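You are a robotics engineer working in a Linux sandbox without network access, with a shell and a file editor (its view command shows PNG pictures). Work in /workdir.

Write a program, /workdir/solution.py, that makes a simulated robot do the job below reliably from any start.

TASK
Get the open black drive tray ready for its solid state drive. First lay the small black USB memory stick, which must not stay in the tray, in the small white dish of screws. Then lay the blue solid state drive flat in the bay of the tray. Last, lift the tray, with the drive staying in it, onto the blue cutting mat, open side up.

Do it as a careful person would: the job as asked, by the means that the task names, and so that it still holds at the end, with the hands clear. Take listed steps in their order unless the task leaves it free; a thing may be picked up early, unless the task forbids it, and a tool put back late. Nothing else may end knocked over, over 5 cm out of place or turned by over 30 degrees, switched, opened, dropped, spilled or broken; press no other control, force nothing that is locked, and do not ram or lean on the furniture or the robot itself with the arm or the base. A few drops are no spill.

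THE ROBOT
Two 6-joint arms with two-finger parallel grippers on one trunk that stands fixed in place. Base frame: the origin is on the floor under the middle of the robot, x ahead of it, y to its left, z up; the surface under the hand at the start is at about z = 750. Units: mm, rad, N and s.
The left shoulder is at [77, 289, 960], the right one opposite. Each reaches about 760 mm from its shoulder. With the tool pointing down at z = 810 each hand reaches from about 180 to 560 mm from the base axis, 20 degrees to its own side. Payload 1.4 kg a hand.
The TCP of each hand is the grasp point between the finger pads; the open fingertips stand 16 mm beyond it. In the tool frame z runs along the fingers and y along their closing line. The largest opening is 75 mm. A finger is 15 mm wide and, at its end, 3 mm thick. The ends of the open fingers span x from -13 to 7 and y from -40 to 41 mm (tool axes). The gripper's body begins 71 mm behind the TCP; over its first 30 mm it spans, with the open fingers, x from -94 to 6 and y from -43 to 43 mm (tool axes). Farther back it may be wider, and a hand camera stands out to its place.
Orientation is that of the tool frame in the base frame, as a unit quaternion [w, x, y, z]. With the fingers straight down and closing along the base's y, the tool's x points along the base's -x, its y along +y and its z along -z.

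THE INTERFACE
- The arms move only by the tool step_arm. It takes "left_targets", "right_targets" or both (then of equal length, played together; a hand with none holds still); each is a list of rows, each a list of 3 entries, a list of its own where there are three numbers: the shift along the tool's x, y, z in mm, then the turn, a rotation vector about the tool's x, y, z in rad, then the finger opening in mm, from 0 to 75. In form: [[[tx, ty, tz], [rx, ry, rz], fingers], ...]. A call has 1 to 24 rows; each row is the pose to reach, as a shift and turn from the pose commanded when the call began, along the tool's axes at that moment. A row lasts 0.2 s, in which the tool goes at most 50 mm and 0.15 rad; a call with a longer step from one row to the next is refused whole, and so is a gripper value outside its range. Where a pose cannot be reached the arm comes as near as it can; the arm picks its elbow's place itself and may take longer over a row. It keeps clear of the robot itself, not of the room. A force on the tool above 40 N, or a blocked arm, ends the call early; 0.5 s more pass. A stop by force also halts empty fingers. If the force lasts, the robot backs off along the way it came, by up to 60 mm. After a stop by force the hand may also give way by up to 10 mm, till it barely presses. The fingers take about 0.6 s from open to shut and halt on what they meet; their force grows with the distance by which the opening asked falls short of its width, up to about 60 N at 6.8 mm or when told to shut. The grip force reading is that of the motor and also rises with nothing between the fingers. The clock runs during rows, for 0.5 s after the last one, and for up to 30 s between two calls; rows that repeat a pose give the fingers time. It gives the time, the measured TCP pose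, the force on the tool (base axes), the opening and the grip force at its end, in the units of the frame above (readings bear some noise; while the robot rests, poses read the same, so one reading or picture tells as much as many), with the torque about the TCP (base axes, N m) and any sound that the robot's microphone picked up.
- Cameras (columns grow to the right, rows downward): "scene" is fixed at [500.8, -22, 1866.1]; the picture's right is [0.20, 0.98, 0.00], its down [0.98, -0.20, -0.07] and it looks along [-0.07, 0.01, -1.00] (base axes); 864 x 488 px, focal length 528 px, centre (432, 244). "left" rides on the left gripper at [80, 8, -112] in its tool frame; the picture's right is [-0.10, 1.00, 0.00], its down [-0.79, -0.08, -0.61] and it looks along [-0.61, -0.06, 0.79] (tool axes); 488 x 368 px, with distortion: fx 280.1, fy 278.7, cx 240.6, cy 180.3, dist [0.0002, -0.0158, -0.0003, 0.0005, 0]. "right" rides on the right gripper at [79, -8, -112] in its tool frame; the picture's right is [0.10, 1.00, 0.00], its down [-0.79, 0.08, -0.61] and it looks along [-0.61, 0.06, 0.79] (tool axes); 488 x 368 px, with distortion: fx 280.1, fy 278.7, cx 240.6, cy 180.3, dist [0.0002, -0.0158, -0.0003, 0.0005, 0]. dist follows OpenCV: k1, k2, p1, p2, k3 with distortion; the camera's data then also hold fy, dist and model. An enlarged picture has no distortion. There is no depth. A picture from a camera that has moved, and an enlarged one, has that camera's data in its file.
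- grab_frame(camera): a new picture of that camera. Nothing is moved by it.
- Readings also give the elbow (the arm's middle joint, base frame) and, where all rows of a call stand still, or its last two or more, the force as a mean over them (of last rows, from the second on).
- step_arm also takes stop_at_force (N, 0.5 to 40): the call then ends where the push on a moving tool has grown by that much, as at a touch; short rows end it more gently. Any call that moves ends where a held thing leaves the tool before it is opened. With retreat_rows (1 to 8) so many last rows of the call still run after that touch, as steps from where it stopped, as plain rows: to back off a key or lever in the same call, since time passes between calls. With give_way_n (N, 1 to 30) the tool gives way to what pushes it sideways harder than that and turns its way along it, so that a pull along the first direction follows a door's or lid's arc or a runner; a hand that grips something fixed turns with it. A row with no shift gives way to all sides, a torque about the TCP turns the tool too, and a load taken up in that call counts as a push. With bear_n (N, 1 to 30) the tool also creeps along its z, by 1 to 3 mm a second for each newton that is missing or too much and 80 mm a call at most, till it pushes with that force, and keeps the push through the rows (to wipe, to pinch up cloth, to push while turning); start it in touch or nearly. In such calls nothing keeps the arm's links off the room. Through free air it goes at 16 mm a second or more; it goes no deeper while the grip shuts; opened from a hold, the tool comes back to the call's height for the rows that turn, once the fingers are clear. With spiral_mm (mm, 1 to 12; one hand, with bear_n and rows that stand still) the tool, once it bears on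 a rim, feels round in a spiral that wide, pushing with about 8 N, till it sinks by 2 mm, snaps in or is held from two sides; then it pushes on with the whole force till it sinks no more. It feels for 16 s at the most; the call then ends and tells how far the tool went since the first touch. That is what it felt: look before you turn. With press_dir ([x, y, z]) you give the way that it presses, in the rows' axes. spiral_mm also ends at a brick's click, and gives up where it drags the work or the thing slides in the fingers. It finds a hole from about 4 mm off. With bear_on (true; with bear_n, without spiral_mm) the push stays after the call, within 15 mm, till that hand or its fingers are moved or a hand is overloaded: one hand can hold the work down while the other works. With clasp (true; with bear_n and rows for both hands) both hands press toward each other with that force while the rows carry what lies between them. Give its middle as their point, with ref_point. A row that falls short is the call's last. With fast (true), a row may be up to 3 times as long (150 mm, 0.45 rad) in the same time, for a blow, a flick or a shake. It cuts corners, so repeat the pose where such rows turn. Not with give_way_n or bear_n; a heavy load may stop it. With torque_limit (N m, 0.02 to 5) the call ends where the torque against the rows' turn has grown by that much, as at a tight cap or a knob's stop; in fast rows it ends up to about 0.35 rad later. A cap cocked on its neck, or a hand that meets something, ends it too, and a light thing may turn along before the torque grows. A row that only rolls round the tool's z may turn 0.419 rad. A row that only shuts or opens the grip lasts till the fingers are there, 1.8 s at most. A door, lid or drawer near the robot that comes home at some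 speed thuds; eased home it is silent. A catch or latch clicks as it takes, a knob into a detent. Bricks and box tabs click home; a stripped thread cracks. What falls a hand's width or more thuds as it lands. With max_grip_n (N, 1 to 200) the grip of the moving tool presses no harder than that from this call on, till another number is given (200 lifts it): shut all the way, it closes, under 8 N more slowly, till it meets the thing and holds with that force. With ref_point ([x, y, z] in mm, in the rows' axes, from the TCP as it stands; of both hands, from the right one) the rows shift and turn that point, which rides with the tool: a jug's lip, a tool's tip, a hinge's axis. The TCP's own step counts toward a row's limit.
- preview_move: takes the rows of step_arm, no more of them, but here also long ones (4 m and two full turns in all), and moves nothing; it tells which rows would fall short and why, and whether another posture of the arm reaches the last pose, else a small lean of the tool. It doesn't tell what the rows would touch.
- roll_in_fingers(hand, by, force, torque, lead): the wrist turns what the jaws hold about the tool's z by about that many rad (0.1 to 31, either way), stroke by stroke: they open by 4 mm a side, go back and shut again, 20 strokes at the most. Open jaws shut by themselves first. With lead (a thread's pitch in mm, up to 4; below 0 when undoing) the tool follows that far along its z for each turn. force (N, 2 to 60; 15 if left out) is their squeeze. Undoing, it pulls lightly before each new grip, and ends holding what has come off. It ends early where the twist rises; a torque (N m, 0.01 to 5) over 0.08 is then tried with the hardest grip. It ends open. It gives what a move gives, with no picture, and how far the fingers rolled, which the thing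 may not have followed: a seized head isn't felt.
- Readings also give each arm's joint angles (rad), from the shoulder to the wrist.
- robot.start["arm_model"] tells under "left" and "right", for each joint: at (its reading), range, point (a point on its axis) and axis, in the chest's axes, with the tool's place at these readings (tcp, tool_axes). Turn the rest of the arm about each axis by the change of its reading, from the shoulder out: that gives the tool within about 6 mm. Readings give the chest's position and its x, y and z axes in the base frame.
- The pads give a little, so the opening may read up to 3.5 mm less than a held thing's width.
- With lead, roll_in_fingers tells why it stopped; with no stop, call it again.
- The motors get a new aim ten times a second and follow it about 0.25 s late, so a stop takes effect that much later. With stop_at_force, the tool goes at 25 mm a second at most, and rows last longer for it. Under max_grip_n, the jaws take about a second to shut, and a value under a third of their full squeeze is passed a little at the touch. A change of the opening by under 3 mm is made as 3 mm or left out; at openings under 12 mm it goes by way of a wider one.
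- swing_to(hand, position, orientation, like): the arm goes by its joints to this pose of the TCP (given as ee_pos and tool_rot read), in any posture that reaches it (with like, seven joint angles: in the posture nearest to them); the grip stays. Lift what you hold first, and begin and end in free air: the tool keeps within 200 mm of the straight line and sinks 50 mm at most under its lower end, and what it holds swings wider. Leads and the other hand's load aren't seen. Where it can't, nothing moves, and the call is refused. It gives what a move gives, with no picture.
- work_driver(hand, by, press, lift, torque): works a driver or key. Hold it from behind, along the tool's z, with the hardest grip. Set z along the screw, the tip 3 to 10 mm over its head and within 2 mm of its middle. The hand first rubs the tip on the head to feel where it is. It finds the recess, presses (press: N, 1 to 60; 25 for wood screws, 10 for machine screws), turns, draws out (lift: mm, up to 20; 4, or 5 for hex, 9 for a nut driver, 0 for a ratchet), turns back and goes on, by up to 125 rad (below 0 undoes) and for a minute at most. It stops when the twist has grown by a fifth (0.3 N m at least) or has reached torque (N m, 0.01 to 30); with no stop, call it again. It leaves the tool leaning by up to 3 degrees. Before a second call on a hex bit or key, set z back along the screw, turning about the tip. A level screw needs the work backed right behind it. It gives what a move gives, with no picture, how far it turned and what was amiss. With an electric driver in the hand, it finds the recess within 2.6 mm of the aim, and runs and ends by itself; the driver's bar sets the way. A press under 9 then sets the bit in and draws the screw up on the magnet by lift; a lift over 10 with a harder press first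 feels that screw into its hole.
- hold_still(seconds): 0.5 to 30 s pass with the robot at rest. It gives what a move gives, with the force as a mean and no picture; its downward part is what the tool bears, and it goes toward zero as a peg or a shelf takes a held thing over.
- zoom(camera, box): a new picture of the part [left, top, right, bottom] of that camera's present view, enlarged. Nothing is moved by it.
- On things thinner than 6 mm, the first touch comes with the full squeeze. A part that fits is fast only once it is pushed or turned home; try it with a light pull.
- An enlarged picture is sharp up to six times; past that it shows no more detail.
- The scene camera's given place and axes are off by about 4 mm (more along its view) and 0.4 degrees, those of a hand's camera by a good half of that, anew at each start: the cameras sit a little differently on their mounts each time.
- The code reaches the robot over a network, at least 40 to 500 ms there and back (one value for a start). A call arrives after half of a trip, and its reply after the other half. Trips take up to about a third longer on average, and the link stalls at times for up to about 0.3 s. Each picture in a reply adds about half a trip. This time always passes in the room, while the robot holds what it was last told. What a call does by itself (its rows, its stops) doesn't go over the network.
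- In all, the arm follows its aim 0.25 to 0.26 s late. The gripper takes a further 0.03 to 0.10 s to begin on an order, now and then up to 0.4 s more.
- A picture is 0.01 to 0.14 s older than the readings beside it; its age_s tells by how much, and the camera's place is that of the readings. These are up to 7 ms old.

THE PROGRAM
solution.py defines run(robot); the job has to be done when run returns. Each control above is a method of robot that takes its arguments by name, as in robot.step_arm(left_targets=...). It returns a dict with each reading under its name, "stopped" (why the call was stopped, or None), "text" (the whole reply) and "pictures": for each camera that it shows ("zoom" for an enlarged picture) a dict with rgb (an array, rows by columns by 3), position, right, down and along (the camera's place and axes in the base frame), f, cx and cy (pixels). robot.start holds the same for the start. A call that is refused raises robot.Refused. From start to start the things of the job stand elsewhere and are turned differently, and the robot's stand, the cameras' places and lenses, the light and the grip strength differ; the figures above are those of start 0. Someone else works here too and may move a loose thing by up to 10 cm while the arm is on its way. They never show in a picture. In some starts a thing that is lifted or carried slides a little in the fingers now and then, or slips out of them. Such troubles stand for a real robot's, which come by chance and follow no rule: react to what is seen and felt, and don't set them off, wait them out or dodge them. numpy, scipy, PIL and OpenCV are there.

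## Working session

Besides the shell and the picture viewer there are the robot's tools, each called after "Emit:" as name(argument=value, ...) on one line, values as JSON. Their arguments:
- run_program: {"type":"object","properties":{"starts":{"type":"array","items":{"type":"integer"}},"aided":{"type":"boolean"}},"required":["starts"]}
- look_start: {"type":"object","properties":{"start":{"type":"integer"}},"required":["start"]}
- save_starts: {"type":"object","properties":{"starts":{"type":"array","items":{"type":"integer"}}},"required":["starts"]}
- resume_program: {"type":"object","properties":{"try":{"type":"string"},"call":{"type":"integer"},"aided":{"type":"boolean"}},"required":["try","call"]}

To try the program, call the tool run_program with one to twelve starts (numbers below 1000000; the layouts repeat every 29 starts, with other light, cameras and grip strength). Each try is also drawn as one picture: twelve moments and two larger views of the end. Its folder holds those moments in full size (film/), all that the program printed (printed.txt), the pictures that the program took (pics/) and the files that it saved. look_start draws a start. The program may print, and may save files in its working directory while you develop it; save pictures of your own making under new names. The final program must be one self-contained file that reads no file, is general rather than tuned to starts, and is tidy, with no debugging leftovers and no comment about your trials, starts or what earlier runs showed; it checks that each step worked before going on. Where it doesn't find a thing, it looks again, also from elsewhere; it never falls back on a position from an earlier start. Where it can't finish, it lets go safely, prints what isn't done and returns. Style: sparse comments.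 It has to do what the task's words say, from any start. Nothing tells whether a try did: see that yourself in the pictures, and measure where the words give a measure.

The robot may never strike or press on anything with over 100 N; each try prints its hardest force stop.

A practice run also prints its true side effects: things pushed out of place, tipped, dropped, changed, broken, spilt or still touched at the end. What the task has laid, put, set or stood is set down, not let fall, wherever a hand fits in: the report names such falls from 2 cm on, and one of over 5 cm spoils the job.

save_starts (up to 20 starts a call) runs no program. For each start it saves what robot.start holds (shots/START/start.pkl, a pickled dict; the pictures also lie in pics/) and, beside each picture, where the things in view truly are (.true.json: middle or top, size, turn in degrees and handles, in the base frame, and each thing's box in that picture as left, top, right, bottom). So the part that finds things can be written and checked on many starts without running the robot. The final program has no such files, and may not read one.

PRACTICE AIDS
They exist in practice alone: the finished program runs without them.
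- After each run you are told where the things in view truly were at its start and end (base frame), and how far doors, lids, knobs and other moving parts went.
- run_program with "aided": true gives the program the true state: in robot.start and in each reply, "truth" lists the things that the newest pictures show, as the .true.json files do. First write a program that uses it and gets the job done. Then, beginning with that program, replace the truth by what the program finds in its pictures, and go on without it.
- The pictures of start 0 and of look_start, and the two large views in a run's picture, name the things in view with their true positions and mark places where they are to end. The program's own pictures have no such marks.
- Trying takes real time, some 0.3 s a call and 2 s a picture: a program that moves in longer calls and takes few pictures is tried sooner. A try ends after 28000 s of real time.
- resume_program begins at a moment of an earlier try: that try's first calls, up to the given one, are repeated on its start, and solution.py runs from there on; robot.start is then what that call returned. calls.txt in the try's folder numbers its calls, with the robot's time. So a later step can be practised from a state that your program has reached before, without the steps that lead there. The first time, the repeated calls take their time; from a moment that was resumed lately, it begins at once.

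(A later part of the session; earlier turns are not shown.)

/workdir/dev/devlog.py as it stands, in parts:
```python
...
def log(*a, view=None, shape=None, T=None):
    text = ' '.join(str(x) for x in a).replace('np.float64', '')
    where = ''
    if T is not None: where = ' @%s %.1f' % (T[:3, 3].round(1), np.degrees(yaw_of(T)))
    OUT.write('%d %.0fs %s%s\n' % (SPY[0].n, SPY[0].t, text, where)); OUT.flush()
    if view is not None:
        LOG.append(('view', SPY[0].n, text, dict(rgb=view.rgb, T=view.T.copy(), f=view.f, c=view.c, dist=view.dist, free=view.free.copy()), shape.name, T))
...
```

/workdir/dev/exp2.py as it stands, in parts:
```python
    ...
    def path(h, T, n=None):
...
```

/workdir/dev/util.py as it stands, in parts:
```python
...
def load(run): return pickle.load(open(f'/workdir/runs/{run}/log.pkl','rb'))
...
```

```bash
cd /workdir/dev; cat view.py shapes.py track.py devlog.py build.py
```

```text
from kin import *


GREY, BLUE, TINT, CYAN = range(4)


class View:
    """A picture with its lens, its place (camera to base) and a mask of the pixels that may be used."""

    def __init__(self, pic):
        self.rgb = np.ascontiguousarray(pic['rgb'])
        self.h, self.w = self.rgb.shape[:2]
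        axes = np.array([pic['right'], pic['down'], pic['along']], float).T
        self.T = pose(nearest_rotation(axes), pic['position'])
        self.f = np.array([pic['f'], pic.get('fy', pic['f'])], float)
        self.c = np.array([pic['cx'], pic['cy']], float) - 0.5
        self.dist = np.array(pic.get('dist', np.zeros(5)), float)
        r, g, b = cv2.split(self.rgb.astype(np.float32))
        self.layers = [np.log(0.35 * r + 0.5 * g + 0.15 * b + 25), np.log(b + 25), 2 * (b - g) / (b + g + 30),
                       ((g > r + 25) & (b > r + 45) & (g > 120)).astype(np.float32)]
        self.free = np.pad(np.ones((self.h - 8, self.w - 8), np.uint8), 4)

    def pixels(self, C):
        z = np.maximum(C[..., 2], 1.0)
        x, y = np.clip(C[..., 0] / z, -1.6, 1.6), np.clip(C[..., 1] / z, -1.6, 1.6)
        if self.dist.any():
            k1, k2, p1, p2, k3 = self.dist
            r = x * x + y * y
            x, y = x * k + 2 * p1 * x * y + p2 * (r + 2 * x * x), y * k + 2 * p2 * x * y + p1 * (r + 2 * y * y)
        return np.stack([x, y], -1) * self.f + self.c

    def project(self, P):
        return self.pixels(apply(inv(self.T), P))

    def on_plane(self, uv, z):
        xy = (np.asarray(uv, float) - self.c) / self.f
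        d = np.concatenate([xy, np.ones_like(xy[..., :1])], -1) @ self.T[:3, :3].T
        return self.T[:3, 3] + d * ((z - self.T[2, 3]) / d[..., 2])[..., None]

    def plan(self, image, F, xs, ys, z=0.0):
        """The image as it lies on the plane z of frame F; rows follow ys, columns xs."""
        X, Y = np.meshgrid(xs, ys)
        uv = self.project(apply(F, np.stack([X, Y, np.full_like(X, z, dtype=float)], -1))).astype(np.float32)
        return cv2.remap(image, uv[..., 0], uv[..., 1], cv2.INTER_LINEAR)

    def hide(self, P):
        """Masks what the convex body with these corners covers."""
        hull = cv2.convexHull(np.round(self.project(P)).astype(np.int32))
        cv2.fillConvexPoly(self.free, hull, 0)
        cv2.polylines(self.free, [hull], True, 0, 7)

    def sample(self, image, uv):
        i, j = np.clip(np.round(uv).astype(int), 0, [self.w - 1, self.h - 1]).T
        return image[j, i]

    def box(self, P, least):
        """The part of the picture that shows these points, at least so many pixels across."""
        uv = np.clip(self.project(P), 0, [self.w, self.h])
        half = np.minimum(np.maximum(np.ptp(uv, axis=0), least), [self.w, self.h]) / 2
        middle = np.clip((uv.min(0) + uv.max(0)) / 2, half, [self.w, self.h] - half)
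        return [int(a) for a in np.r_[middle - half, middle + half]]
from view import *


def line(a, b, z, step=4.0):
    """Edge samples (point, normal, direction) from a to b; the normal points to the right of the way."""
    a, b = np.array(a, float), np.array(b, float)
    length = np.linalg.norm(b - a)
    n = max(1, int(round(length / step)))
    d = (b - a) / length
    return np.array([[*(a + (b - a) * (k + 0.5) / n), z, d[1], -d[0], 0, d[0], d[1], 0] for k in range(n)])


def ring(x0, x1, y0, y1, z, r=0.0, step=3.0):
    """Samples round a rectangle with rounded corners; the normals point outward."""
    gap = max(r, 1.0)
    parts = [line((x0 + gap, y0), (x1 - gap, y0), z, step), line((x1 - gap, y1), (x0 + gap, y1), z, step),
             line((x1, y0 + gap), (x1, y1 - gap), z, step), line((x0, y1 - gap), (x0, y0 + gap), z, step)]
    n = int(round(r * PI / 2 / step))
    for k, (x, y) in enumerate([(x1 - r, y1 - r), (x0 + r, y1 - r), (x0 + r, y0 + r), (x1 - r, y0 + r)]):
        for a in (k + (np.arange(n) + 0.5) / max(n, 1)) * PI / 2:
            c, s = np.cos(a), np.sin(a)
            parts.append([[x + r * c, y + r * s, z, c, s, 0, -s, c, 0]])
    return np.vstack(parts)


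def block(xs, ys, zs):
    return np.array([[x, y, z] for x in xs for y in ys for z in zs], float)


class Shape:
    """The edges of a thing that stands on z = 0.

    Each group is (samples, sign, layer): sign 1 is brighter inside, -1 darker, 0 either.
    Levels are the heights whose edges serve the first search; solids are boxes that hide edges.
    mark(mean) rates the colours from 0 to 1, given mean(layer, points).
    """

    def __init__(self, name, size, groups, levels=(), enough=0.6, cell=2.0, yaws=PI, solids=(), mark=lambda mean: 1):
        self.name, self.levels, self.enough, self.cell, self.yaws = name, levels, enough, cell, yaws
        self.solids, self.mark = np.array(solids, float), mark
        self.P, self.N, self.D = np.hsplit(np.vstack([g[0] for g in groups]), 3)
        self.sign, self.layer = (np.concatenate([np.full(len(g[0]), g[k]) for g in groups]) for k in (1, 2))
        self.corners = block((-0.5, 0.5), (-0.5, 0.5), (0, 1)) * size
        self.radius = np.hypot(*size[:2]) / 2

    def seen_from(self, eye):
        seen = np.ones(len(self.P), bool)
        ray = eye - self.P
        ray[np.abs(ray) < 1e-6] = 1e-6
        for box in self.solids:
            a, b = (box[0::2] + 0.25 - self.P) / ray, (box[1::2] - 0.25 - self.P) / ray
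            seen &= np.maximum(np.minimum(a, b).max(1), 0) > np.maximum(a, b).min(1)
        return seen


def tray_shape(windows):
    side, end = RIM - 0.9, RIM + 0.6
    body = np.vstack([block((68, 86), range(-45, 46, 15), (RIM,)), block(range(-85, 56, 20), (-48, 48), (RIM,))])
    outer = [line((-88, -52.8), (59, -52.8), side), line((59, 52.8), (-88, 52.8), side),
             line((-94.7, 52), (-94.7, -52), end), line((94.3, -52), (94.3, 52), end, 3),
             line((60, -52.8), (94, -52.8), end, 3), line((94, 52.8), (60, 52.8), end, 3)]
    inner = [line((59, -51.1), (-88, -51.1), side), line((-88, 51.1), (59, 51.1), side),
             line((-93.2, -50), (-93.2, 50), end), line((60.1, 50), (60.1, -50), end, 3)]
    outer += [ring(x, x + 36, -22.8, 23.3, FLOOR, 12) for x in windows]
    return Shape('tray', (189, 106, RIM), [(np.vstack(outer), 0, GREY), (np.vstack(inner), 1, GREY)],
                 levels=(RIM, FLOOR), enough=0.55, mark=lambda mean: 1.1 - 2 * mean(CYAN, body),
                 solids=[(-88, 60, -52.8, -51.1, 0, side), (-88, 60, 51.1, 52.8, 0, side),
                         (-94.7, -93.2, -53, 53, 0, RIM), (60.1, 94.3, -52.8, 52.8, 0, RIM)])


TABLE, FLOOR, RIM = 750.0, 5.0, 31.0
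BAY = pose(None, (-16.4, 0, FLOOR))
TRAY, FULL_TRAY = tray_shape((-78, -7)), tray_shape(())
BORDER, LABEL = ring(-46.5, 44, -31.5, 31.5, 7)[:, :3], ring(-39, 33, -24, 24, 7)[:, :3]
DRIVE = Shape('drive', (100, 70, 7), [
    (ring(-50, 50, -35, 35, 6.8), 1, BLUE), (ring(-43.1, 37.1, -28.1, 28.1, 7.1), 1, GREY)],
    levels=(7,), enough=0.7, mark=lambda mean: (mean(TINT, BORDER) - mean(TINT, LABEL)) / 0.2)
LIP, HOLLOW = ring(-43.7, 43.7, -30.7, 30.7, 13, 10)[:, :3], ring(-39, 39, -26, 26, 9, 8)[:, :3]
DISH = Shape('dish', (90, 64, 13), [
    (ring(-44.6, 44.6, -31.6, 31.6, 13, 10.5), 1, GREY), (ring(-42.9, 42.9, -29.9, 29.9, 12.8, 9), -1, GREY)],
    levels=(13,), enough=0.6, yaws=PI / 2,
    mark=lambda mean: min((mean(GREY, LIP) - 4.7) / 0.6, 1.2 - 2 * mean(CYAN, HOLLOW)))
LETTERS, SHELL = block(range(-19, -1), (-1, 0, 1), (9,)), block(range(-19, -1), (-4.5, 4.5), (9,))
STICK = Shape('stick', (58, 18, 9), [
    (ring(-29, 15.5, -8.6, 8.6, 7, 3, 2), 0, GREY), (ring(15.5, 29, -6, 6, 6.7, 0, 1.5), 0, GREY),
    (ring(-19.7, -1.2, -2.3, 2.3, 9, 0, 1.5), 1, GREY)],
    levels=(8,), enough=0.5, cell=1.0, mark=lambda mean: 0.85 + max(mean(GREY, LETTERS) - mean(GREY, SHELL), 0) / 0.7)

# A finger's far and near edge in the tool frame; y counts outward from its inner face.
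FINGER = np.array([(-31.8, 0, -25), (-25, 0, -12), (-19.7, 0, -3), (-15.6, 0, 3), (-10.85, 0, 8), (-7.4, 0, 12),
                   (-3.7, 0, 15.5), (1.2, 0.3, 16), (5.8, 0.1, 16), (7, 2.4, 15), (7, 3.6, 10), (7, 5, 2),
                   (7, 6.4, -6), (7, 7.4, -12), (7, 12.6, -25)])


def fingers(gap):
    """The outline of both fingers as a hand's camera sees it."""
    samples = []
    for side in (-1, 1):
        outline = (FINGER + [0, gap / 2 + 0.14, 0]) * [1, side, 1]
        for k, (a, b) in enumerate(zip(outline, outline[1:])):
            outward = (0, -side, 0) if k < 6 else (0, 0, 1) if k < 8 else (0, side, 0.5)
            n = int(np.linalg.norm(b - a) / 1.2) * (3 if k in (6, 7, 8) else 1)
            samples += [[*(a + (b - a) * (i + 0.5) / n), *outward, *(b - a)] for i in range(n)]
    return Shape('fingers', (0, 0, 0), [(np.array(samples), -1, GREY)])
from shapes import *


def search(view, shape, F, reach, yaws, count):
    """Likely poses of a shape that stands on frame F's plane within reach (x, y) of its origin."""
    cell = shape.cell
    half = int(shape.radius / cell) + 2
    nx, ny = (int(r / cell) + half for r in reach)
    xs, ys = ((np.arange(3 * (2 * n + 1)) - 3 * n - 1) * cell / 3 for n in (nx, ny))
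    image = cv2.GaussianBlur(view.layers[shape.layer[0]], (0, 0), 0.8)
    fields = []
    for z in shape.levels:
        plan = view.plan(image, F, xs, ys, z)
        gx, gy = cv2.Sobel(plan, -1, 1, 0) / 8, cv2.Sobel(plan, -1, 0, 1) / 8
        weight = cv2.erode(view.plan(view.free, F, xs, ys, z), None) / (gx * gx + gy * gy + (0.012 * cell) ** 2)
        for part in ((gx * gx - gy * gy) * weight, 2 * gx * gy * weight):
            part = cv2.resize(part.astype(np.float32), (2 * nx + 1, 2 * ny + 1), interpolation=cv2.INTER_AREA)
            fields.append(cv2.GaussianBlur(part, (0, 0), 1.0))
    fields = np.dstack(fields)
    peaks = []
    for yaw in np.arange(-yaws, yaws, 2.6 * cell / shape.radius):
        P, N = shape.P @ rz(yaw).T, shape.N @ rz(yaw).T
        template = np.zeros((2 * half + 1, 2 * half + 1, fields.shape[2]), np.float32)
        for k, z in enumerate(shape.levels):
            use = np.abs(P[:, 2] - z) < 1.5
            i, j = np.round(P[use, :2].T / cell).astype(int) + half
            np.add.at(template, (j, i, 2 * k), N[use, 0] ** 2 - N[use, 1] ** 2)
            np.add.at(template, (j, i, 2 * k + 1), 2 * N[use, 0] * N[use, 1])
        score = cv2.matchTemplate(fields, template, cv2.TM_CCORR) / len(P)
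        for _ in range(4):
            _, top, _, (i, j) = cv2.minMaxLoc(score)
            x, y = (i + half - nx) * cell, (j + half - ny) * cell
            peaks.append((top * (1 + marked(view, shape, F @ pose(rz(yaw), (x, y, 0)))), x, y, yaw))
            cv2.circle(score, (i, j), 4, -1, -1)
    found = []
    for peak in sorted(peaks, reverse=True):
        if all(np.hypot(peak[1] - o[1], peak[2] - o[2]) > 3.5 * cell or abs(wrap(peak[3] - o[3])) > 0.2
               for o in found):
            found.append(peak)
            if len(found) == count:
                break
    return [F @ pose(rz(yaw), (x, y, 0)) for _, x, y, yaw in found]


def marked(view, shape, T):
    """How well the shape's colours show at this pose, from 0 to 1."""
    def mean(layer, P):
        uv = view.project(apply(T, P))
        free = view.sample(view.free, uv)
        return float(view.sample(view.layers[layer], uv) @ free) / max(int(free.sum()), 1)
    return np.clip(shape.mark(mean), 0, 1)


def edge_offsets(view, uv, normal, sign, layer, span):
    """For each sample: how far along its normal the strongest edges lie (pixels), and their strengths."""
    step = 0.5 if span < 8 else 1.0
    t = np.arange(-int(span / step) - 4, int(span / step) + 5) * step
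    along = normal[:, ::-1] * [1, -1]
    profile = np.zeros((len(uv), len(t)), np.float32)
    for k in np.unique(layer):
        use = layer == k
        for s in (-2, -1, 0, 1, 2):
            Q = ((uv + along * s)[use, None] + normal[use, None] * t[:, None]).astype(np.float32)
            profile[use] += cv2.remap(view.layers[k], Q[..., 0], Q[..., 1], cv2.INTER_LINEAR,
                                      borderMode=cv2.BORDER_REPLICATE) / 5
    slope = np.gradient(cv2.GaussianBlur(profile, (0, 1), 0.7 / step), step, axis=1)
    slope = np.where(sign[:, None] == 0, np.abs(slope), np.maximum(-slope * sign[:, None], 0))
    left, mid, right, t = slope[:, 2:-4], slope[:, 3:-3], slope[:, 4:-2], t[3:-3]
    peak = mid * ((mid >= left) & (mid > right))
    offset = t + step * np.clip((left - right) / np.minimum(2 * (left - 2 * mid + right), -1e-9), -0.5, 0.5)
    order = np.argsort(-peak, axis=1)[:, :4]
    peak, offset = np.take_along_axis(peak, order, 1), np.take_along_axis(offset, order, 1)
    return offset, peak ** 2 / (peak ** 2 + 0.015 ** 2) * np.sqrt(peak / (peak[:, :1] + 1e-6))


def solve_edges(A, offset, strength, slack, pull, width, guesses):
    """The step x for which most samples meet an edge (A x = offset), sought from several guesses."""
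    stiff = np.diag(slack ** -2)
    spread = np.linalg.cholesky(np.linalg.inv(A.T @ A / len(A) * 6 / (0.4 * width) ** 2 + stiff))
    x = np.random.default_rng(0).normal(size=(guesses, A.shape[1])) @ spread.T
    x[0] = 0
    for sigma in np.geomspace(max(0.25 * width, 1.0), 0.9, 9):
        w = strength * np.exp(-0.5 * ((offset - (x @ A.T)[..., None]) / sigma) ** 2)
        w /= (w.sum(-1, keepdims=True) + 0.3) * (2.5 * sigma) ** 2
        H = (A.T * w.sum(-1)[:, None]) @ A + stiff
        x = np.linalg.solve(H, ((w * offset).sum(-1) @ A + stiff @ pull)[..., None])[..., 0]
    met = (strength * np.exp(-0.5 * ((offset - (x @ A.T)[..., None]) / 1.2) ** 2)).max(-1).mean(-1)
    k = np.argmax(met - 0.003 * (((x - pull) / slack) ** 2).sum(1))
    return x[k], met[k]


def fit(view, shape, T, slack, spans=(4.5, 2, 1, 0.75), least=0.2):
    """Moves a pose until the shape's edges lie on the picture's; returns a score and the pose.

    slack is the expected error along and about the shape's own axes, spans are search widths in cells,
    least is the share of the edges that must show.
    """
    prior, slack, score = T, np.array(slack, float), 0.0
    for span in spans:
        C = inv(view.T) @ T
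        uv = view.pixels(apply(C, shape.P))
        use = shape.seen_from(inv(C)[:3, 3]) & (view.sample(view.free, uv) > 0)
        if use.mean() < least or C[2, 3] < 50:
            return 0.0, T
        P, uv = shape.P[use], uv[use]
        J = np.stack([view.pixels(apply(C, P + e * 0.1)) - uv for e in np.eye(3)], -1) * 10
        normal = np.einsum('nij,nj->ni', J, shape.D[use])[:, ::-1] * [1, -1]
        outward = np.sign(np.einsum('ni,nij,nj->n', normal, J, shape.N[use]))
        normal *= (outward / (np.linalg.norm(normal, axis=1) + 1e-9))[:, None]
        g = np.einsum('ni,nij->nj', normal, J)
        width = max(3.0, span * shape.cell * view.f[0] / C[2, 3])
        offset, strength = edge_offsets(view, uv, normal, shape.sign[use], shape.layer[use], width)
        E = inv(T) @ prior
        x, score = solve_edges(np.hstack([g, np.cross(P, g)]), offset, strength, slack,
                               np.r_[E[:3, 3], logm(E[:3, :3])], width, 24 if span > 1.5 else 1)
        T = T @ pose(rotv(x[3:]), x[:3])
        score *= min(1.0, 0.8 + use.mean() - least)
    return score * marked(view, shape, T), T


def best(options):
    return max(options, key=lambda option: option[0])


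def locate(view, shape, F, reach, slack, yaws=PI, count=5):
    """The best fit (score, pose) of a shape on frame F's plane."""
    return best(fit(view, shape, T, slack) for T in search(view, shape, F, reach, min(yaws, shape.yaws), count))


def find_mat(view):
    """The blue mat's frame and half sizes, or None."""
    hue, saturation, value = cv2.split(cv2.cvtColor(cv2.blur(view.rgb, (3, 3)), cv2.COLOR_RGB2HSV))
    blue = (hue > 85) & (hue < 110) & (saturation > 50) & (value > 110)
    if blue.sum() < 2000:
        return None
    blue &= (value > 0.7 * np.median(value[blue])) & (saturation > 0.5 * np.median(saturation[blue]))
    blue = cv2.morphologyEx(blue.astype(np.uint8), cv2.MORPH_CLOSE, np.ones((3, 3)))
    blue = cv2.morphologyEx(blue, cv2.MORPH_OPEN, np.ones((7, 7)))
    outlines = cv2.findContours(blue, cv2.RETR_EXTERNAL, cv2.CHAIN_APPROX_SIMPLE)[0]
    if not outlines:
        return None
    P = view.on_plane(max(outlines, key=cv2.contourArea)[:, 0], TABLE + 3)
    (x, y), size, angle = cv2.minAreaRect(P[:, :2].astype(np.float32))
    return (pose(rz(np.radians(angle)), (x, y, TABLE + 3)), np.array(size) / 2) if min(size) > 180 else None
import pickle, time, traceback
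np.set_printoptions(precision=2, suppress=True, linewidth=200)
LOG = []
class Spy:
    def __init__(self, robot):
        self.r = robot; self.start = robot.start; self.Refused = robot.Refused; self.n = 0; self.t = 0
    def __getattr__(self, name):
        def call(**kw):
            r = getattr(self.r, name)(**kw); self.n += 1; self.t = r.get('time', self.t)
            LOG.append(('call', self.n, name, kw, {k: v for k, v in r.items() if k != 'pictures'}))
            extra = [k for k in r if not k.startswith(('left_', 'right_', 'chest')) and k not in ('stopped', 'text', 'time', 'pictures', 'truth') and 'joints allow' not in k and 'stops so far' not in k and name == 'step_arm']
            if extra or r['stopped']: log('REPLY', r['stopped'], {k: r[k] for k in extra})
            return r
        return call
SPY = []
def log(*a, view=None, shape=None, T=None):
    text = ' '.join(str(x) for x in a).replace('np.float64', '')
    where = ''
    if T is not None: where = ' @%s %.1f' % (T[:3, 3].round(1), np.degrees(yaw_of(T)))
    OUT.write('%d %.0fs %s%s\n' % (SPY[0].n, SPY[0].t, text, where)); OUT.flush()
    if view is not None:
        LOG.append(('view', SPY[0].n, text, dict(rgb=view.rgb, T=view.T.copy(), f=view.f, c=view.c, dist=view.dist, free=view.free.copy()), shape.name, T))
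_run = run
def run(robot):
    global OUT
    OUT = open('dev.txt', 'w')
    SPY.append(Spy(robot))
    import builtins
    globals()['print'] = lambda *a: (builtins.print(*a), log('PRINT', *a))
    try:
        _run(SPY[0])
    finally:
        log('cpu', round(time.process_time()))
        pickle.dump(LOG, open('log.pkl', 'wb'))
import sys,re
main=sys.argv[1]; dev='dev' in sys.argv[2:]
out=[]
for f in ['kin','view','shapes','track','arm']+(['eyes','transfer'] if main=='job' else [])+[main]+(['devlog'] if dev else []):
    s=open(f'/workdir/dev/{f}.py').read()
    s=re.sub(r'(?m)^from \w+ import \*\n','',s)
    if not dev: s=re.sub(r'(?m)^.*# DEV\n','',s)
    out.append(s.strip('\n'))
open('/workdir/solution.py','w').write('\n\n\n'.join(out)+'\n')
```

```bash
cd /workdir/dev; cat > q.py <<'EOF'
import sys; sys.path.insert(0,'/workdir/dev')
from util import *
run=sorted(glob.glob(f'/workdir/runs/{sys.argv[1]}*'))[-1]; a,b=map(int,sys.argv[2].split('-'))
L=pickle.load(open(run+'/log.pkl','rb'))
for e in L:
    if a<=e[1]<=b and e[0]=='call' and e[2]=='step_arm':
        side='left' if 'left_targets' in e[3] else 'right'; r=e[4]
        print(e[1],side[0],len(e[3][side+'_targets']),'pos',r[side+'_ee_pos'],'q',r[side+'_joint angles'],'F',r[side+'_ft_force'])
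        for k in r:
            if not k.startswith(('left_','right_','chest')) and k not in ('text','time','truth','stopped'): print('      ',k,':',str(r[k])[:400])
        if 'rows' in sys.argv:
            for row in e[3][side+'_targets']: print('          ',np.round(row[0],1),np.round(row[1],3))
EOF
python3 q.py 012_start9 146-150 rows; python3 q.py 012_start12 8-24; head -30 ../runs/012_start12/dev.txt | cut -c1-250
```

```text
146 r 3 pos [533.4, -113.7, 787.8] q [0.456, 1.178, 0.0, 0.763, 1.136, 1.587, -1.035] F [-4.1, -1.9, 0.2]
       right joints allow a turn about the tool's z of : [0.524, -0.873]
           [0. 0. 0.] [0. 0. 0.]
           [0. 0. 0.] [0. 0. 0.]
           [0. 0. 0.] [0. 0. 0.]
147 r 7 pos [535.9, -114.3, 844.2] q [0.454, 1.143, 0.0, 0.609, 1.309, 1.593, -1.037] F [-11.0, -4.7, -1.1]
       right joints allow a turn about the tool's z of : [0.175, -0.873]
           [ -2.8  -5.4 -15.6] [ 0.01 -0.01  0.  ]
           [ -2.8  -5.9 -25.1] [ 0.01 -0.01  0.  ]
           [ -2.8  -6.4 -36. ] [ 0.01 -0.01  0.  ]
           [ -2.7  -6.8 -46.8] [ 0.01 -0.01  0.  ]
           [ -2.5  -6.9 -54.1] [ 0.01 -0.01  0.  ]
           [ -2.   -6.  -53.7] [ 0.01 -0.01  0.  ]
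           [ -2.   -6.  -53.7] [ 0.01 -0.01  0.  ]
148 r 4 pos [558.0, -104.8, 831.1] q [0.452, 1.288, 0.0, 0.374, 1.344, 1.593, -1.035] F [-31.0, -15.5, -7.7]
       right hand out of reach, approached as far as the arm can : row 3 (row 3: joint 4 at its end (1 is at the shoulder); short by 13.0 mm and 0.0 rad)
       right joints allow a turn about the tool's z of : [0.0, -0.873]
       stops so far : 1, the hardest at 40 N
       stopped in row 4 (right hand) : the force on the tool passed its limit at 40 N (the readings are from after the stop); the commanded pose is now the measured one
           [  1.   -1.6 -14.1] [ 0.  0. -0.]
           [  0.8  -2.8 -35.9] [ 0.  0. -0.]
           [ -0.5  -6.  -59.3] [ 0.02 -0.01  0.  ]
           [ -0.5  -6.  -59.3] [ 0.02 -0.01  0.  ]
149 r 5 pos [574.4, -98.0, 857.9] q [0.45, 1.185, 0.0, 0.482, 1.227, 1.599, -1.035] F [-4.0, -0.5, -2.0]
       right hand out of reach, approached as far as the arm can : row 2 (row 2: the arm can't take that pose from this posture; short by 11.0 mm and 0.0 rad)
       right joints allow a turn about the tool's z of : [0.0, -0.873]
       stops so far : 2, the hardest at 40 N
       stopped in row 3 (right hand) : the force on the tool passed its limit at 40 N (the readings are from after the stop); the commanded pose is now the measured one
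           [ 0.3 -0.6 -8.2] [-0.    0.01 -0.  ]
           [ -2.5  -6.7 -40.1] [ 0.02 -0.01 -0.  ]
           [ -3.3  -8.9 -60.2] [ 0.02 -0.01 -0.  ]
           [ -3.7  -9.9 -69.3] [ 0.02 -0.01 -0.  ]
           [ -3.7  -9.9 -69.3] [ 0.02 -0.01 -0.  ]
150 r 3 pos [560.9, -103.9, 830.3] q [0.452, 1.232, 0.0, 0.489, 1.26, 1.6, -1.035] F [-1.5, -0.7, -3.5]
       right hand out of reach, approached as far as the arm can : row 2 (row 2: the arm can't take that pose from this posture; short by 26.0 mm and 0.017 rad)
       right joints allow a turn about the tool's z of : [0.175, -0.873]
       stops so far : 3, the hardest at 40 N
       stopped in row 3 (right hand) : the force on the tool passed its limit at 40 N (the readings are from after the stop); the commanded pose is now the measured one
           [ -0.8  -2.9 -14.6] [-0.    0.01 -0.  ]
           [ -4.5 -10.7 -42.1] [ 0.02 -0.01 -0.  ]
           [ -4.5 -10.7 -42.1] [ 0.02 -0.01 -0.  ]
8 r 14 pos [421.5, -374.6, 929.5] q [-0.204, 0.346, 0.0, 1.602, 0.972, 1.588, 0.065] F [-2.9, 0.4, -0.9]
       right joints allow a turn about the tool's z of : [2.094, -2.094]
9 r 14 pos [486.4, -85.1, 878.6] q [0.464, 0.604, 0.0, 1.461, 0.634, 1.566, 0.0] F [-4.5, -3.6, -0.4]
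       right joints allow a turn about the tool's z of : [2.094, -2.094]
11 r 18 pos [276.8, -154.2, 867.4] q [0.724, 0.154, 0.0, 2.122, 0.862, 1.571, -0.887] F [3.3, 1.4, -0.1]
       right joints allow a turn about the tool's z of : [3.142, -1.047]
13 r 11 pos [344.3, 72.4, 873.5] q [0.979, 1.124, 0.0, 0.531, 1.532, 1.539, -0.85] F [-4.2, -5.8, 0.1]
       right hand out of reach, approached as far as the arm can : row 10 (row 10: joint 4 at its end (1 is at the shoulder); short by 9.0 mm and 0.0 rad)
       right joints allow a turn about the tool's z of : [0.0, -1.222]
14 r 2 pos [343.9, 72.1, 874.0] q [0.979, 1.122, 0.0, 0.532, 1.532, 1.539, -0.85] F [1.3, 2.3, 0.1]
       right hand out of reach, approached as far as the arm can : row 1 (row 1: joint 4 at its end (1 is at the shoulder); short by 8.0 mm and 0.017 rad)
       right joints allow a turn about the tool's z of : [0.0, -1.222]
15 r 2 pos [342.3, 70.3, 874.1] q [0.979, 1.122, 0.0, 0.536, 1.539, 1.539, -0.85] F [5.0, 7.3, 0.5]
       right hand out of reach, approached as far as the arm can : row 1 (row 1: joint 4 at its end (1 is at the shoulder); short by 8.0 mm and 0.017 rad)
       right joints allow a turn about the tool's z of : [0.0, -1.222]
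16 r 2 pos [341.1, 67.9, 873.6] q [0.979, 1.119, 0.0, 0.546, 1.545, 1.539, -0.85] F [5.0, 6.6, -0.7]
       right hand out of reach, approached as far as the arm can : row 1 (row 1: joint 4 at its end (1 is at the shoulder); short by 7.0 mm and 0.017 rad)
       right joints allow a turn about the tool's z of : [0.0, -1.222]
17 r 2 pos [339.4, 65.9, 877.1] q [0.979, 1.087, 0.0, 0.592, 1.525, 1.539, -0.85] F [7.3, 9.4, 0.1]
       right hand out of reach, approached as far as the arm can : row 1 (row 1: joint 4 at its end (1 is at the shoulder); short by 8.0 mm and 0.017 rad)
       right joints allow a turn about the tool's z of : [0.0, -1.222]
18 r 2 pos [338.9, 64.7, 878.7] q [0.979, 1.082, 0.0, 0.595, 1.531, 1.539, -0.85] F [0.4, 1.3, -1.0]
       right hand out of reach, approached as far as the arm can : row 1 (row 1: joint 4 at its end (1 is at the shoulder); short by 7.0 mm and 0.017 rad)
       right joints allow a turn about the tool's z of : [0.0, -1.222]
19 r 2 pos [338.5, 64.5, 883.6] q [0.979, 1.065, 0.0, 0.607, 1.525, 1.539, -0.85] F [3.9, 5.6, 0.4]
       right hand out of reach, approached as far as the arm can : row 1 (row 1: joint 4 at its end (1 is at the shoulder); short by 4.0 mm and 0.017 rad)
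       right joints allow a turn about the tool's z of : [0.0, -1.222]
20 r 20 pos [417.8, -291.3, 936.7] q [0.056, 0.543, 0.0, 1.311, 1.326, 1.548, -0.356] F [1.4, 0.5, -0.5]
       right joints allow a turn about the tool's z of : [2.443, -1.745]
21 r 20 pos [228.8, -499.2, 982.3] q [-0.901, 0.169, 0.0, 1.644, 1.379, 1.545, 0.096] F [2.8, -1.9, 1.0]
       right joints allow a turn about the tool's z of : [2.094, -2.269]
24 r 19 pos [317.3, -333.7, 928.9] q [-0.103, 0.101, 0.0, 1.918, 1.096, 1.51, -0.403] F [4.3, -1.0, 1.5]
       right joints allow a turn about the tool's z of : [2.618, -1.571]
3 8s area dish [390   0] 0.9 @[ 276.4 -161.1  754.2] 92.3
4 8s close dish 0.93 @[ 276.2 -159.9  760.8] 92.3
4 8s inside stick 0.3 [-13.8  21.    0. ] @[ 255.8 -174.6  765.9] 91.2
5 8s area tray [390   0] 0.91 @[326.8  71.3 742.6] -164.9
6 8s close tray 0.95 @[326.8  71.3 744.4] -164.9
6 8s inside stick 0.84 [-4.2  0.2 -0. ] @[346.7  76.6 749.4] -75.1
6 8s plan stick right 0.6 pitch 0 at [345.  81. 774.] 105 to [ 276. -160.  758.] -88 place 180 ease 1.0
10 20s calibrate right 0.86 [-0.8  1.6 -3. ] @[-0.8  1.6 -3. ] -0.0
12 25s sight dish 0.88 shift [-17.   -5.    3.2] tilt [3.2 0.5] @[ 259.3 -164.9  753.2] 91.7
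13 28s REPLY None {'right hand out of reach, approached as far as the arm can': 'row 10 (row 10: joint 4 at its end (1 is at the shoulder); short by 9.0 mm and 0.0 rad)'}
13 28s PRINT the right arm stopped short: out of reach
14 29s REPLY None {'right hand out of reach, approached as far as the arm can': 'row 1 (row 1: joint 4 at its end (1 is at the shoulder); short by 8.0 mm and 0.017 rad)'}
14 29s PRINT the right arm stopped short: out of reach
15 30s REPLY None {'right hand out of reach, approached as far as the arm can': 'row 1 (row 1: joint 4 at its end (1 is at the shoulder); short by 8.0 mm and 0.017 rad)'}
15 30s PRINT the right arm stopped short: out of reach
16 31s REPLY None {'right hand out of reach, approached as far as the arm can': 'row 1 (row 1: joint 4 at its end (1 is at the shoulder); short by 7.0 mm and 0.017 rad)'}
16 31s PRINT the right arm stopped short: out of reach
17 32s REPLY None {'right hand out of reach, approached as far as the arm can': 'row 1 (row 1: joint 4 at its end (1 is at the shoulder); short by 8.0 mm and 0.017 rad)'}
17 32s PRINT the right arm stopped short: out of reach
18 33s REPLY None {'right hand out of reach, approached as far as the arm can': 'row 1 (row 1: joint 4 at its end (1 is at the shoulder); short by 7.0 mm and 0.017 rad)'}
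18 33s PRINT the right arm stopped short: out of reach
19 34s REPLY None {'right hand out of reach, approached as far as the arm can': 'row 1 (row 1: joint 4 at its end (1 is at the shoulder); short by 4.0 mm and 0.017 rad)'}
19 34s PRINT the right arm stopped short: out of reach
22 43s area dish [ 266. -164.] 0.93 @[ 276.2 -160.   760.6] -87.7
22 43s inside stick 0.35 [ 15.5 -22.9  -0.2] @[ 254.  -176.4  765.4] 93.2
23 43s area tray [327.  71.] 0.95 @[326.7  71.3 744.8] -164.9
23 43s inside stick 0.84 [-4.2  0.1 -0. ] @[346.7  76.5 749.7] -75.1
23 43s plan stick right 0.81 pitch 8 at [346.  80. 774.] 105 to [ 276. -160.  758.] -88 place 0 ease 1.0
26 54s sight dish 0.84 shift [-11.   -2.5   2.3] tilt [ 0.4 -0.7] @[ 265.2 -162.5  752.3] -88.2
28 58s sight tray 0.92 shift [-10.7  -2.7  -0.4] tilt [ 0.1 -1. ] @[316.   68.6 749.6] -165.5
```

```bash
cd /workdir/dev; cat > slips.py <<'EOF'
import sys; sys.path.insert(0,'/workdir/dev')
from util import *
for run in sorted(glob.glob('/workdir/runs/*')):
    try: L=pickle.load(open(run+'/log.pkl','rb'))
    except Exception: continue
    C=[e for e in L if e[0]=='call']
    last=None
    for i,e in enumerate(C):
        if e[2]!='step_arm': continue
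        side='left' if 'left_targets' in e[3] else 'right'; r=e[4]
        if e[3].get('max_grip_n') and e[3][side+'_targets'][-1][2]==0: last=(r['time'],np.array(r[side+'_ee_pos']),r[side+'_finger_gap'],e[1])
        if r['stopped'] and 'left the tool' in r['stopped']:
            p=np.array(r[side+'_ee_pos'])
            print(run[14:],'call',e[1],'grip call',last[3],'gap',last[2],'dt %.1f'%(r['time']-last[0]),'moved',(p-last[1]).round(),r['stopped'][:18],len(e[3][side+'_targets']))
EOF
python3 slips.py; cat util.py | head -70; cat t16.py
```

```text
import sys; sys.path.insert(0,'/workdir/dev')
import pickle, numpy as np, cv2, glob, os, json
np.set_printoptions(precision=2,suppress=True,linewidth=170)
def load(run): return pickle.load(open(f'/workdir/runs/{run}/log.pkl','rb'))
def pics(log, pat):
    out=[]
    for e in log:
        if e[0].startswith(pat) and e[1]['pictures']:
            out.append((e[0],e[1],list(e[1]['pictures'].values())[0]))
    return out
def sheet(ims, n, path, size=None):
    if size is None: size=(max(i.shape[1] for i in ims),max(i.shape[0] for i in ims))
    o=[]
    for i in ims:
        s=min(size[0]/i.shape[1],size[1]/i.shape[0])
        if abs(s-1)>0.02: i=cv2.resize(i,None,fx=s,fy=s,interpolation=cv2.INTER_AREA if s<1 else cv2.INTER_CUBIC)
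        c=np.zeros((size[1],size[0],3),np.uint8); i=i[:size[1],:size[0]]; c[:i.shape[0],:i.shape[1]]=i; o.append(c)
    while len(o)%n: o.append(np.zeros_like(o[0]))
    cv2.imwrite(path,np.vstack([np.hstack(o[k:k+n]) for k in range(0,len(o),n)])[:,:,::-1])
def grid(im,x0,y0,s):
    im=im.copy()
    for x in range(-100,101,10):
        u=int((x-x0)*s)
        if 0<=u<im.shape[1]: cv2.line(im,(u,0),(u,8),(255,255,0)); cv2.putText(im,str(x),(u-10,20),0,0.35,(255,255,0))
    for y in range(-100,101,10):
        v=int((y-y0)*s)
        if 0<=v<im.shape[0]: cv2.line(im,(0,v),(8,v),(255,255,0)); cv2.putText(im,str(y),(10,v+3),0,0.35,(255,255,0))
    return im
def truth(r): return {x['name']:x for x in r.get('truth',[]) if not (x['name']=='solid state drive' and x['centre'][0]>700 and x['centre'][1]>250)}
def truths(L):
    """accumulated truth for each log entry"""
    cur={}; out=[]
    for e in L:
        cur=dict(cur); cur.update(truth(e[1])); out.append(cur)
    return out
def pics(log, pat):
    out=[]; T=truths(log)
    for e,t in zip(log,T):
        if e[0].startswith(pat) and e[1]['pictures']:
            r=dict(e[1]); r['T']=t
            out.append((e[0],r,list(e[1]['pictures'].values())[0]))
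    return out
def draw(view, shape, T, scale=1, gamma=0.8):
    from view import inv
    im=(255*(view.rgb/255)**gamma).astype(np.uint8)
    im=cv2.resize(im,None,fx=scale,fy=scale,interpolation=cv2.INTER_CUBIC)
    C=inv(view.T)@T; seen=shape.seen_from(inv(C)[:3,3])
    from view import apply
    for u in view.pixels(apply(C,shape.P[seen])):
        cv2.circle(im,tuple(int(round(a*16)) for a in ((u+.5)*scale-.5)),12,(255,0,0),-1,cv2.LINE_AA,4)
    return im
def tpose(t):
    from view import pose,rz
    return pose(rz(np.radians(t['yaw'])),t['centre'][:2]+[t['foot_top_z'][0]])

def scatter(panels, n, path, size=260, lim=35):
    ims=[]
    for title,pts in panels:
        im=np.full((size,size,3),255,np.uint8); s=size/2/lim; c=size//2
        for g in range(-lim//10*10,lim+1,10):
            u=int(c+g*s); col=(120,120,120) if g==0 else (225,225,225)
            cv2.line(im,(u,0),(u,size),col); cv2.line(im,(0,u),(size,u),col)
        for x,y,col in pts: cv2.circle(im,(int(c+x*s),int(c-y*s)),2,col,-1)
        cv2.putText(im,title,(3,12),0,0.45,(0,0,0),1,cv2.LINE_AA); cv2.rectangle(im,(0,0),(size-1,size-1),(0,0,0)); ims.append(im)
    sheet(ims,n,path)
import sys,time; sys.path.insert(0,'/workdir/dev')
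from util import *
import transfer, eyes as EY, arm as AR
from transfer import *
def log(*a,**k): print('   ',*a)
transfer.log=log
class R: pass
for i in (map(int,sys.argv[1:]) if sys.argv[1:] else range(29)):
    s=pickle.load(open(f'/workdir/shots/{i}/start.pkl','rb')); t=truth({'truth':json.load(open(f'/workdir/shots/{i}/pics/000_scene.true.json'))['things']})
    r=R(); r.start=s; arms=[Arm(r,'left'),Arm(r,'right')]; e=Eyes(r,arms)
    tray,drive,dish=[tpose(t[n]) for n in('enclosure tray','solid state drive','screw dish')]
    m=np.array(t['blue cutting mat']['top']); e.mat=lambda:(pose(None,(m[0],m[1],753)),np.array([150,225]))
    stick=tray@pose(rz(PI/2),(-20,0,5)); t0=time.time()
    print(i,'mat',m[:2])
    for T in (StickTransfer(e,stick,dish),DriveTransfer(e,drive,tray),TrayTransfer(e,tray)):
        p=T.plan(T.X)
        if not p: print('    NO PLAN',T.thing.name,T.X[:2,3],np.degrees(yaw_of(T.X)))
        elif isinstance(T,TrayTransfer): print('      margin',(np.array([150,225])-np.abs(footprint(T.goal(p[2]),TRAY,T.F))).min().round(),'cpu',round(time.time()-t0,1))Traceback (most recent call last):
  File "/workdir/dev/slips.py", line 6, in <module>
    C=[e for e in L if e[0]=='call']
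                       ^^^^^^^^^^^^
ValueError: The truth value of an array with more than one element is ambiguous. Use a.any() or a.all()
```

```bash
cd /workdir/dev; grep -v "touch\|miss\| gap \|lower" ../runs/012_start17/dev.txt | cut -c1-150 | sed -n '14,200p'
```

```text
18 34s inside stick 0.81 [ 9.9 -0.6 -0.2] @[298.3  72.8 762. ] 123.4
20 36s sight tray 0.9 shift [-4.2 10.9  1.3] tilt [-0.   0.1] @[316.2  85.8 758.3] 32.6
20 36s inside stick 0.77 [-9.2  0.3 -0.3] @[298.9  76.1 763.1] 123.3
22 38s sight tray 0.93 shift [0.1 0.3 0.1] tilt [-0.  0.] @[316.3  86.3 758.2] 32.6
22 38s inside stick 0.77 [-0.1  0.2 -0.1] @[298.9  76.2 763.1] 122.0
26 45s in hand 0.79 [-0.9 -0.2  3.5] [-0.   1.3  0.1] @[299.9  72.7 799.4] 121.8
30 60s in hand 0.74 [ 0.3 -0.1 -1.8] [-0.3  1.5  0.2] @[ 418.7 -262.6  796.1] -32.1
31 60s again dish 0.88 shift [ 0.1  0.1 -0.5] @[ 417.4 -262.8  754.3] -32.1
33 62s again dish 0.89 shift [0.3 2.2 0.2] @[ 417.7 -260.7  754.5] -31.9
35 64s in hand 0.7 [ 1.1  0.1 -0.9] [0.  0.7 0.1] @[ 418.5 -259.6  778.5] -31.8
36 64s again dish 0.89 shift [-0.6  0.3 -1.3] @[ 417.  -260.4  753.2] -31.9
46 78s area dish [ 417. -263.] 0.92 @[ 417.  -268.5  772.6] -36.7
46 78s inside stick 0.86 [-1.6  0.7  0.2] @[ 416.1 -267.   777.8] -36.9
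47 78s area tray [316.  86.] 0.88 @[316.4  55.5 755.4] 27.6
47 78s inside drive 0.01 [-28.3   3.6   0. ] @[275.1  37.9 760.5] 118.2
48 78s area drive [390   0] 0.02 @[250.7  28.7 744.8] 117.0
49 78s area drive [390 330] 0.99 @[378.3 332.8 756.5] 45.9
50 78s close drive 0.98 @[378.6 332.1 757.9] 45.9
50 78s plan drive left 0.44 pitch 0 at [379. 332. 767.] 46 to [302.  48. 755.] 28 place 0 ease 1.0
54 89s calibrate left 0.91 [-2.5  1.4 -2.1] @[-2.5  1.4 -2.1] -0.0
56 93s sight tray 0.95 shift [ 2.8 -1.   1.3] tilt [0.3 0.6] @[319.2  54.5 751.3] 23.4
58 96s sight drive 0.99 shift [3.2 4.7 0.8] tilt [-0.1 -0.3] @[381.9 336.8 750.8] 41.9
60 99s sight drive 0.99 shift [-0.4 -0.5 -0.6] tilt [ 0.  -0.1] @[381.2 335.7 750.2] 41.6
62 100s sight drive 0.99 shift [-0.1 -0.1  0.1] tilt [-0. -0.] @[381.2 335.5 750.3] 41.6
65 107s REPLY stopped in row 7 (left hand): the held thing left the tool; the commanded pose is now the measured one {'stopped in row 7 (left hand)': 
65 107s PRINT the left arm stopped short: stopped in row 7 (left hand): the held thing left the tool; the commanded pose is now the measured one
70 114s area dish [ 417. -268.] 0.93 @[ 417.  -268.4  772.8] -36.8
70 114s inside stick 0.86 [-1.5  0.7  0.3] @[ 416.2 -267.   778.1] -36.8
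71 114s area tray [320.  56.] 0.88 @[316.4  55.5 755.4] 27.6
71 114s inside drive 0.03 [-27.6  -1.7   0.1] @[278.2  33.6 760.6] -62.4
72 114s area drive [383. 336.] 0.98 @[378.  331.9 756.4] 45.7
72 114s plan drive left 0.44 pitch 0 at [378. 332. 767.] 46 to [302.  48. 755.] 28 place 0 ease 1.0
74 122s sight tray 0.94 shift [ 2.  -0.3  0.7] tilt [0.4 0.2] @[318.4  55.3 750.7] 23.3
76 125s sight drive 0.99 shift [3.6 4.1 0.8] tilt [-0.1 -0.3] @[381.6 336.  750.8] 41.7
78 128s sight drive 0.99 shift [-0.2 -0.6 -0.6] tilt [ 0.  -0.1] @[381.1 334.8 750.1] 41.5
80 129s sight drive 0.99 shift [-0.2 -0.8  0. ] tilt [ 0. -0.] @[380.9 334.  750.2] 41.4
82 130s sight drive 0.99 shift [0.2 0.3 0.4] tilt [-0. -0.] @[381.1 334.3 750.6] 41.4
85 136s REPLY stopped in row 7 (left hand): the held thing left the tool; the commanded pose is now the measured one {'stopped in row 7 (left hand)': 
85 136s PRINT the left arm stopped short: stopped in row 7 (left hand): the held thing left the tool; the commanded pose is now the measured one
90 144s area dish [ 417. -268.] 0.92 @[ 417.  -268.4  772.8] -36.8
90 144s inside stick 0.86 [-1.6  0.7  0.2] @[ 416.1 -267.   777.9] -36.8
91 144s area tray [319.  56.] 0.88 @[316.4  55.5 755.4] 27.6
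91 144s inside drive 0.02 [-13.4 -11.6  -0. ] @[295.4  31.4 760.4] 27.7
92 144s area drive [381. 334.] 0.98 @[376.9 331.5 756.6] 45.6
92 144s plan drive left 0.44 pitch 0 at [377. 331. 767.] 46 to [302.  48. 755.] 28 place 0 ease 1.0
94 152s sight tray 0.94 shift [ 2.4 -0.4  0.9] tilt [0.3 0.1] @[318.8  55.1 750.9] 23.3
96 155s sight drive 0.99 shift [3.4 4.  0.9] tilt [-0.1 -0.2] @[380.3 335.5 750.9] 41.5
98 157s sight drive 0.99 shift [-0.5 -1.  -1. ] tilt [ 0.1 -0. ] @[379.5 334.  749.9] 41.2
100 159s sight drive 0.99 shift [ 0.3 -0.2  0.3] tilt [-0.1 -0.1] @[379.9 333.7 750.2] 41.2
104 164s in hand 0.99 [-0.   0.   0.3] [ 0.1 -0.1  0.1] @[378.3 334.2 794.8] 41.3
106 170s in hand 0.99 [ 0.  0. -0.] [ 0. -0.  0.] @[302.2  48.1 795. ] 23.1
107 170s again tray 0.87 shift [-0.3  0.3 -0.1] @[319.2  55.6 750.9] 23.4
109 171s again tray 0.87 shift [1.6 1.4 0.6] @[320.8  57.  751.5] 23.6
111 173s in hand 0.99 [ 0. -0. -0.] [-0. -0. -0.] @[305.9  51.  771.8] 23.5
112 173s again tray 0.9 shift [-0.8  0.3 -0.3] @[319.9  57.3 751.2] 23.6
122 190s area dish [ 417. -268.] 0.93 @[ 417.  -268.4  772.8] -36.8
122 190s inside stick 0.86 [-1.6  0.7  0.2] @[ 416.1 -267.   778. ] -36.8
123 190s area tray [319.  55.] 0.79 @[316.5  55.4 755.5] 27.6
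123 190s inside drive 1.0 [ 1.2 -0.4  0.1] @[303.2  48.1 760.7] 27.6
125 190s plan tray left 1.67 pitch -22 at [296. 104. 781.] 28 to [615.  84. 753.] 90 place 90 ease 1.0
127 197s sight tray 0.84 shift [-0.8 -2.1  3.1] tilt [-0.4  1.4] @[315.7  53.4 753.1] 23.8
129 200s sight tray 0.74 shift [-0.5  1.5  0.8] tilt [-0.4 -0.7] @[314.5  57.9 752.6] 24.3
133 206s in hand 0.69 [0.  0.1 0.1] [-0.2  0.6 -0.1] @[313.2  58.9 781.6] 24.4
134 208s REPLY stopped in row 9 (left hand): the held thing left the tool; the commanded pose is now the measured one {'stopped in row 9 (left hand)':
134 208s PRINT the left arm stopped short: stopped in row 9 (left hand): the held thing left the tool; the commanded pose is now the measured one
139 218s area dish [ 417. -268.] 0.93 @[ 417.  -268.4  772.8] -36.7
139 218s inside stick 0.86 [-1.6  0.7  0.2] @[ 416.1 -267.   778. ] -36.8
140 218s area tray [411.  48.] 0.55 @[382.   63.2 751.3] 39.1
141 218s area tray [411.  48.] 0.77 @[371.3  55.1 749.2] 39.1
142 218s close tray 0.68 @[372.5  53.8 754.7] 39.0
143 218s area tray [390   0] 0.8 @[370.8  55.4 748.1] 39.0
144 218s close tray 0.68 @[372.4  54.  754. ] 39.0
145 218s area tray [660   0] 0.0 @[ 702.3 -173.7  754.6] -179.5
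146 218s area tray [390 330] 0.55 @[525.3 438.6 754. ] -85.9
147 218s close tray 0.6 @[526.3 445.5 739.7] 94.0
148 218s area tray [ 390 -330] 0.42 @[ 230.4 -323.1  756.3] 89.4
149 218s close tray 0.28 @[ 229.  -323.5  754.6] 89.1
149 218s inside drive 0.99 [ 3.4 -2.   0.2] @[363.5  44.3 759.1] 38.1
151 218s plan tray right 1.47 pitch 15 at [337.  92. 782.] 39 to [590. -88. 753.] 90 place 90 ease 1.0
154 242s sight tray 0.79 shift [-18.4   4.4   9. ] tilt [-1.2 -1.4] @[353.9  58.4 759. ] 43.7
159 247s sight tray 0.72 shift [0.  5.4 1.4] tilt [-0.2  0.1] @[351.3  60.9 761.1] 43.5
161 249s sight tray 0.86 shift [23.3 22.2 -0. ] tilt [-0.2 -0.2] @[374.4  83.2 760.9] 43.5
163 251s sight tray 0.88 shift [ 4.  -3.   0.4] tilt [-0.  -0.2] @[378.2  79.9 761.2] 43.3
165 252s sight tray 0.84 shift [-0.1 -0.6  0.6] tilt [0. 0.] @[378.1  79.1 761.9] 43.2
169 258s in hand 0.87 [-2.1  0.3 -1.8] [ 0.3  3.  -0.2] @[371.6  72.7 782.3] 43.2
172 265s in hand 0.87 [ 0.9 -0.1 -0.2] [ 0.1  0.  -0.1] @[596.2 -69.9 793.7] 94.2
183 285s area dish [ 417. -268.] 0.92 @[ 417.  -268.4  772.8] -36.8
183 285s inside stick 0.86 [-1.5  0.7  0.3] @[ 416.2 -267.   778.1] -36.8
184 285s area tray [598. -69.] 0.8 @[584.8 -89.6 756.4] 90.3
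184 285s inside drive 0.98 [ 3.6 -1.6  0. ] @[ 586.5 -102.4  761.5] 89.2
185 285s cpu 32
```

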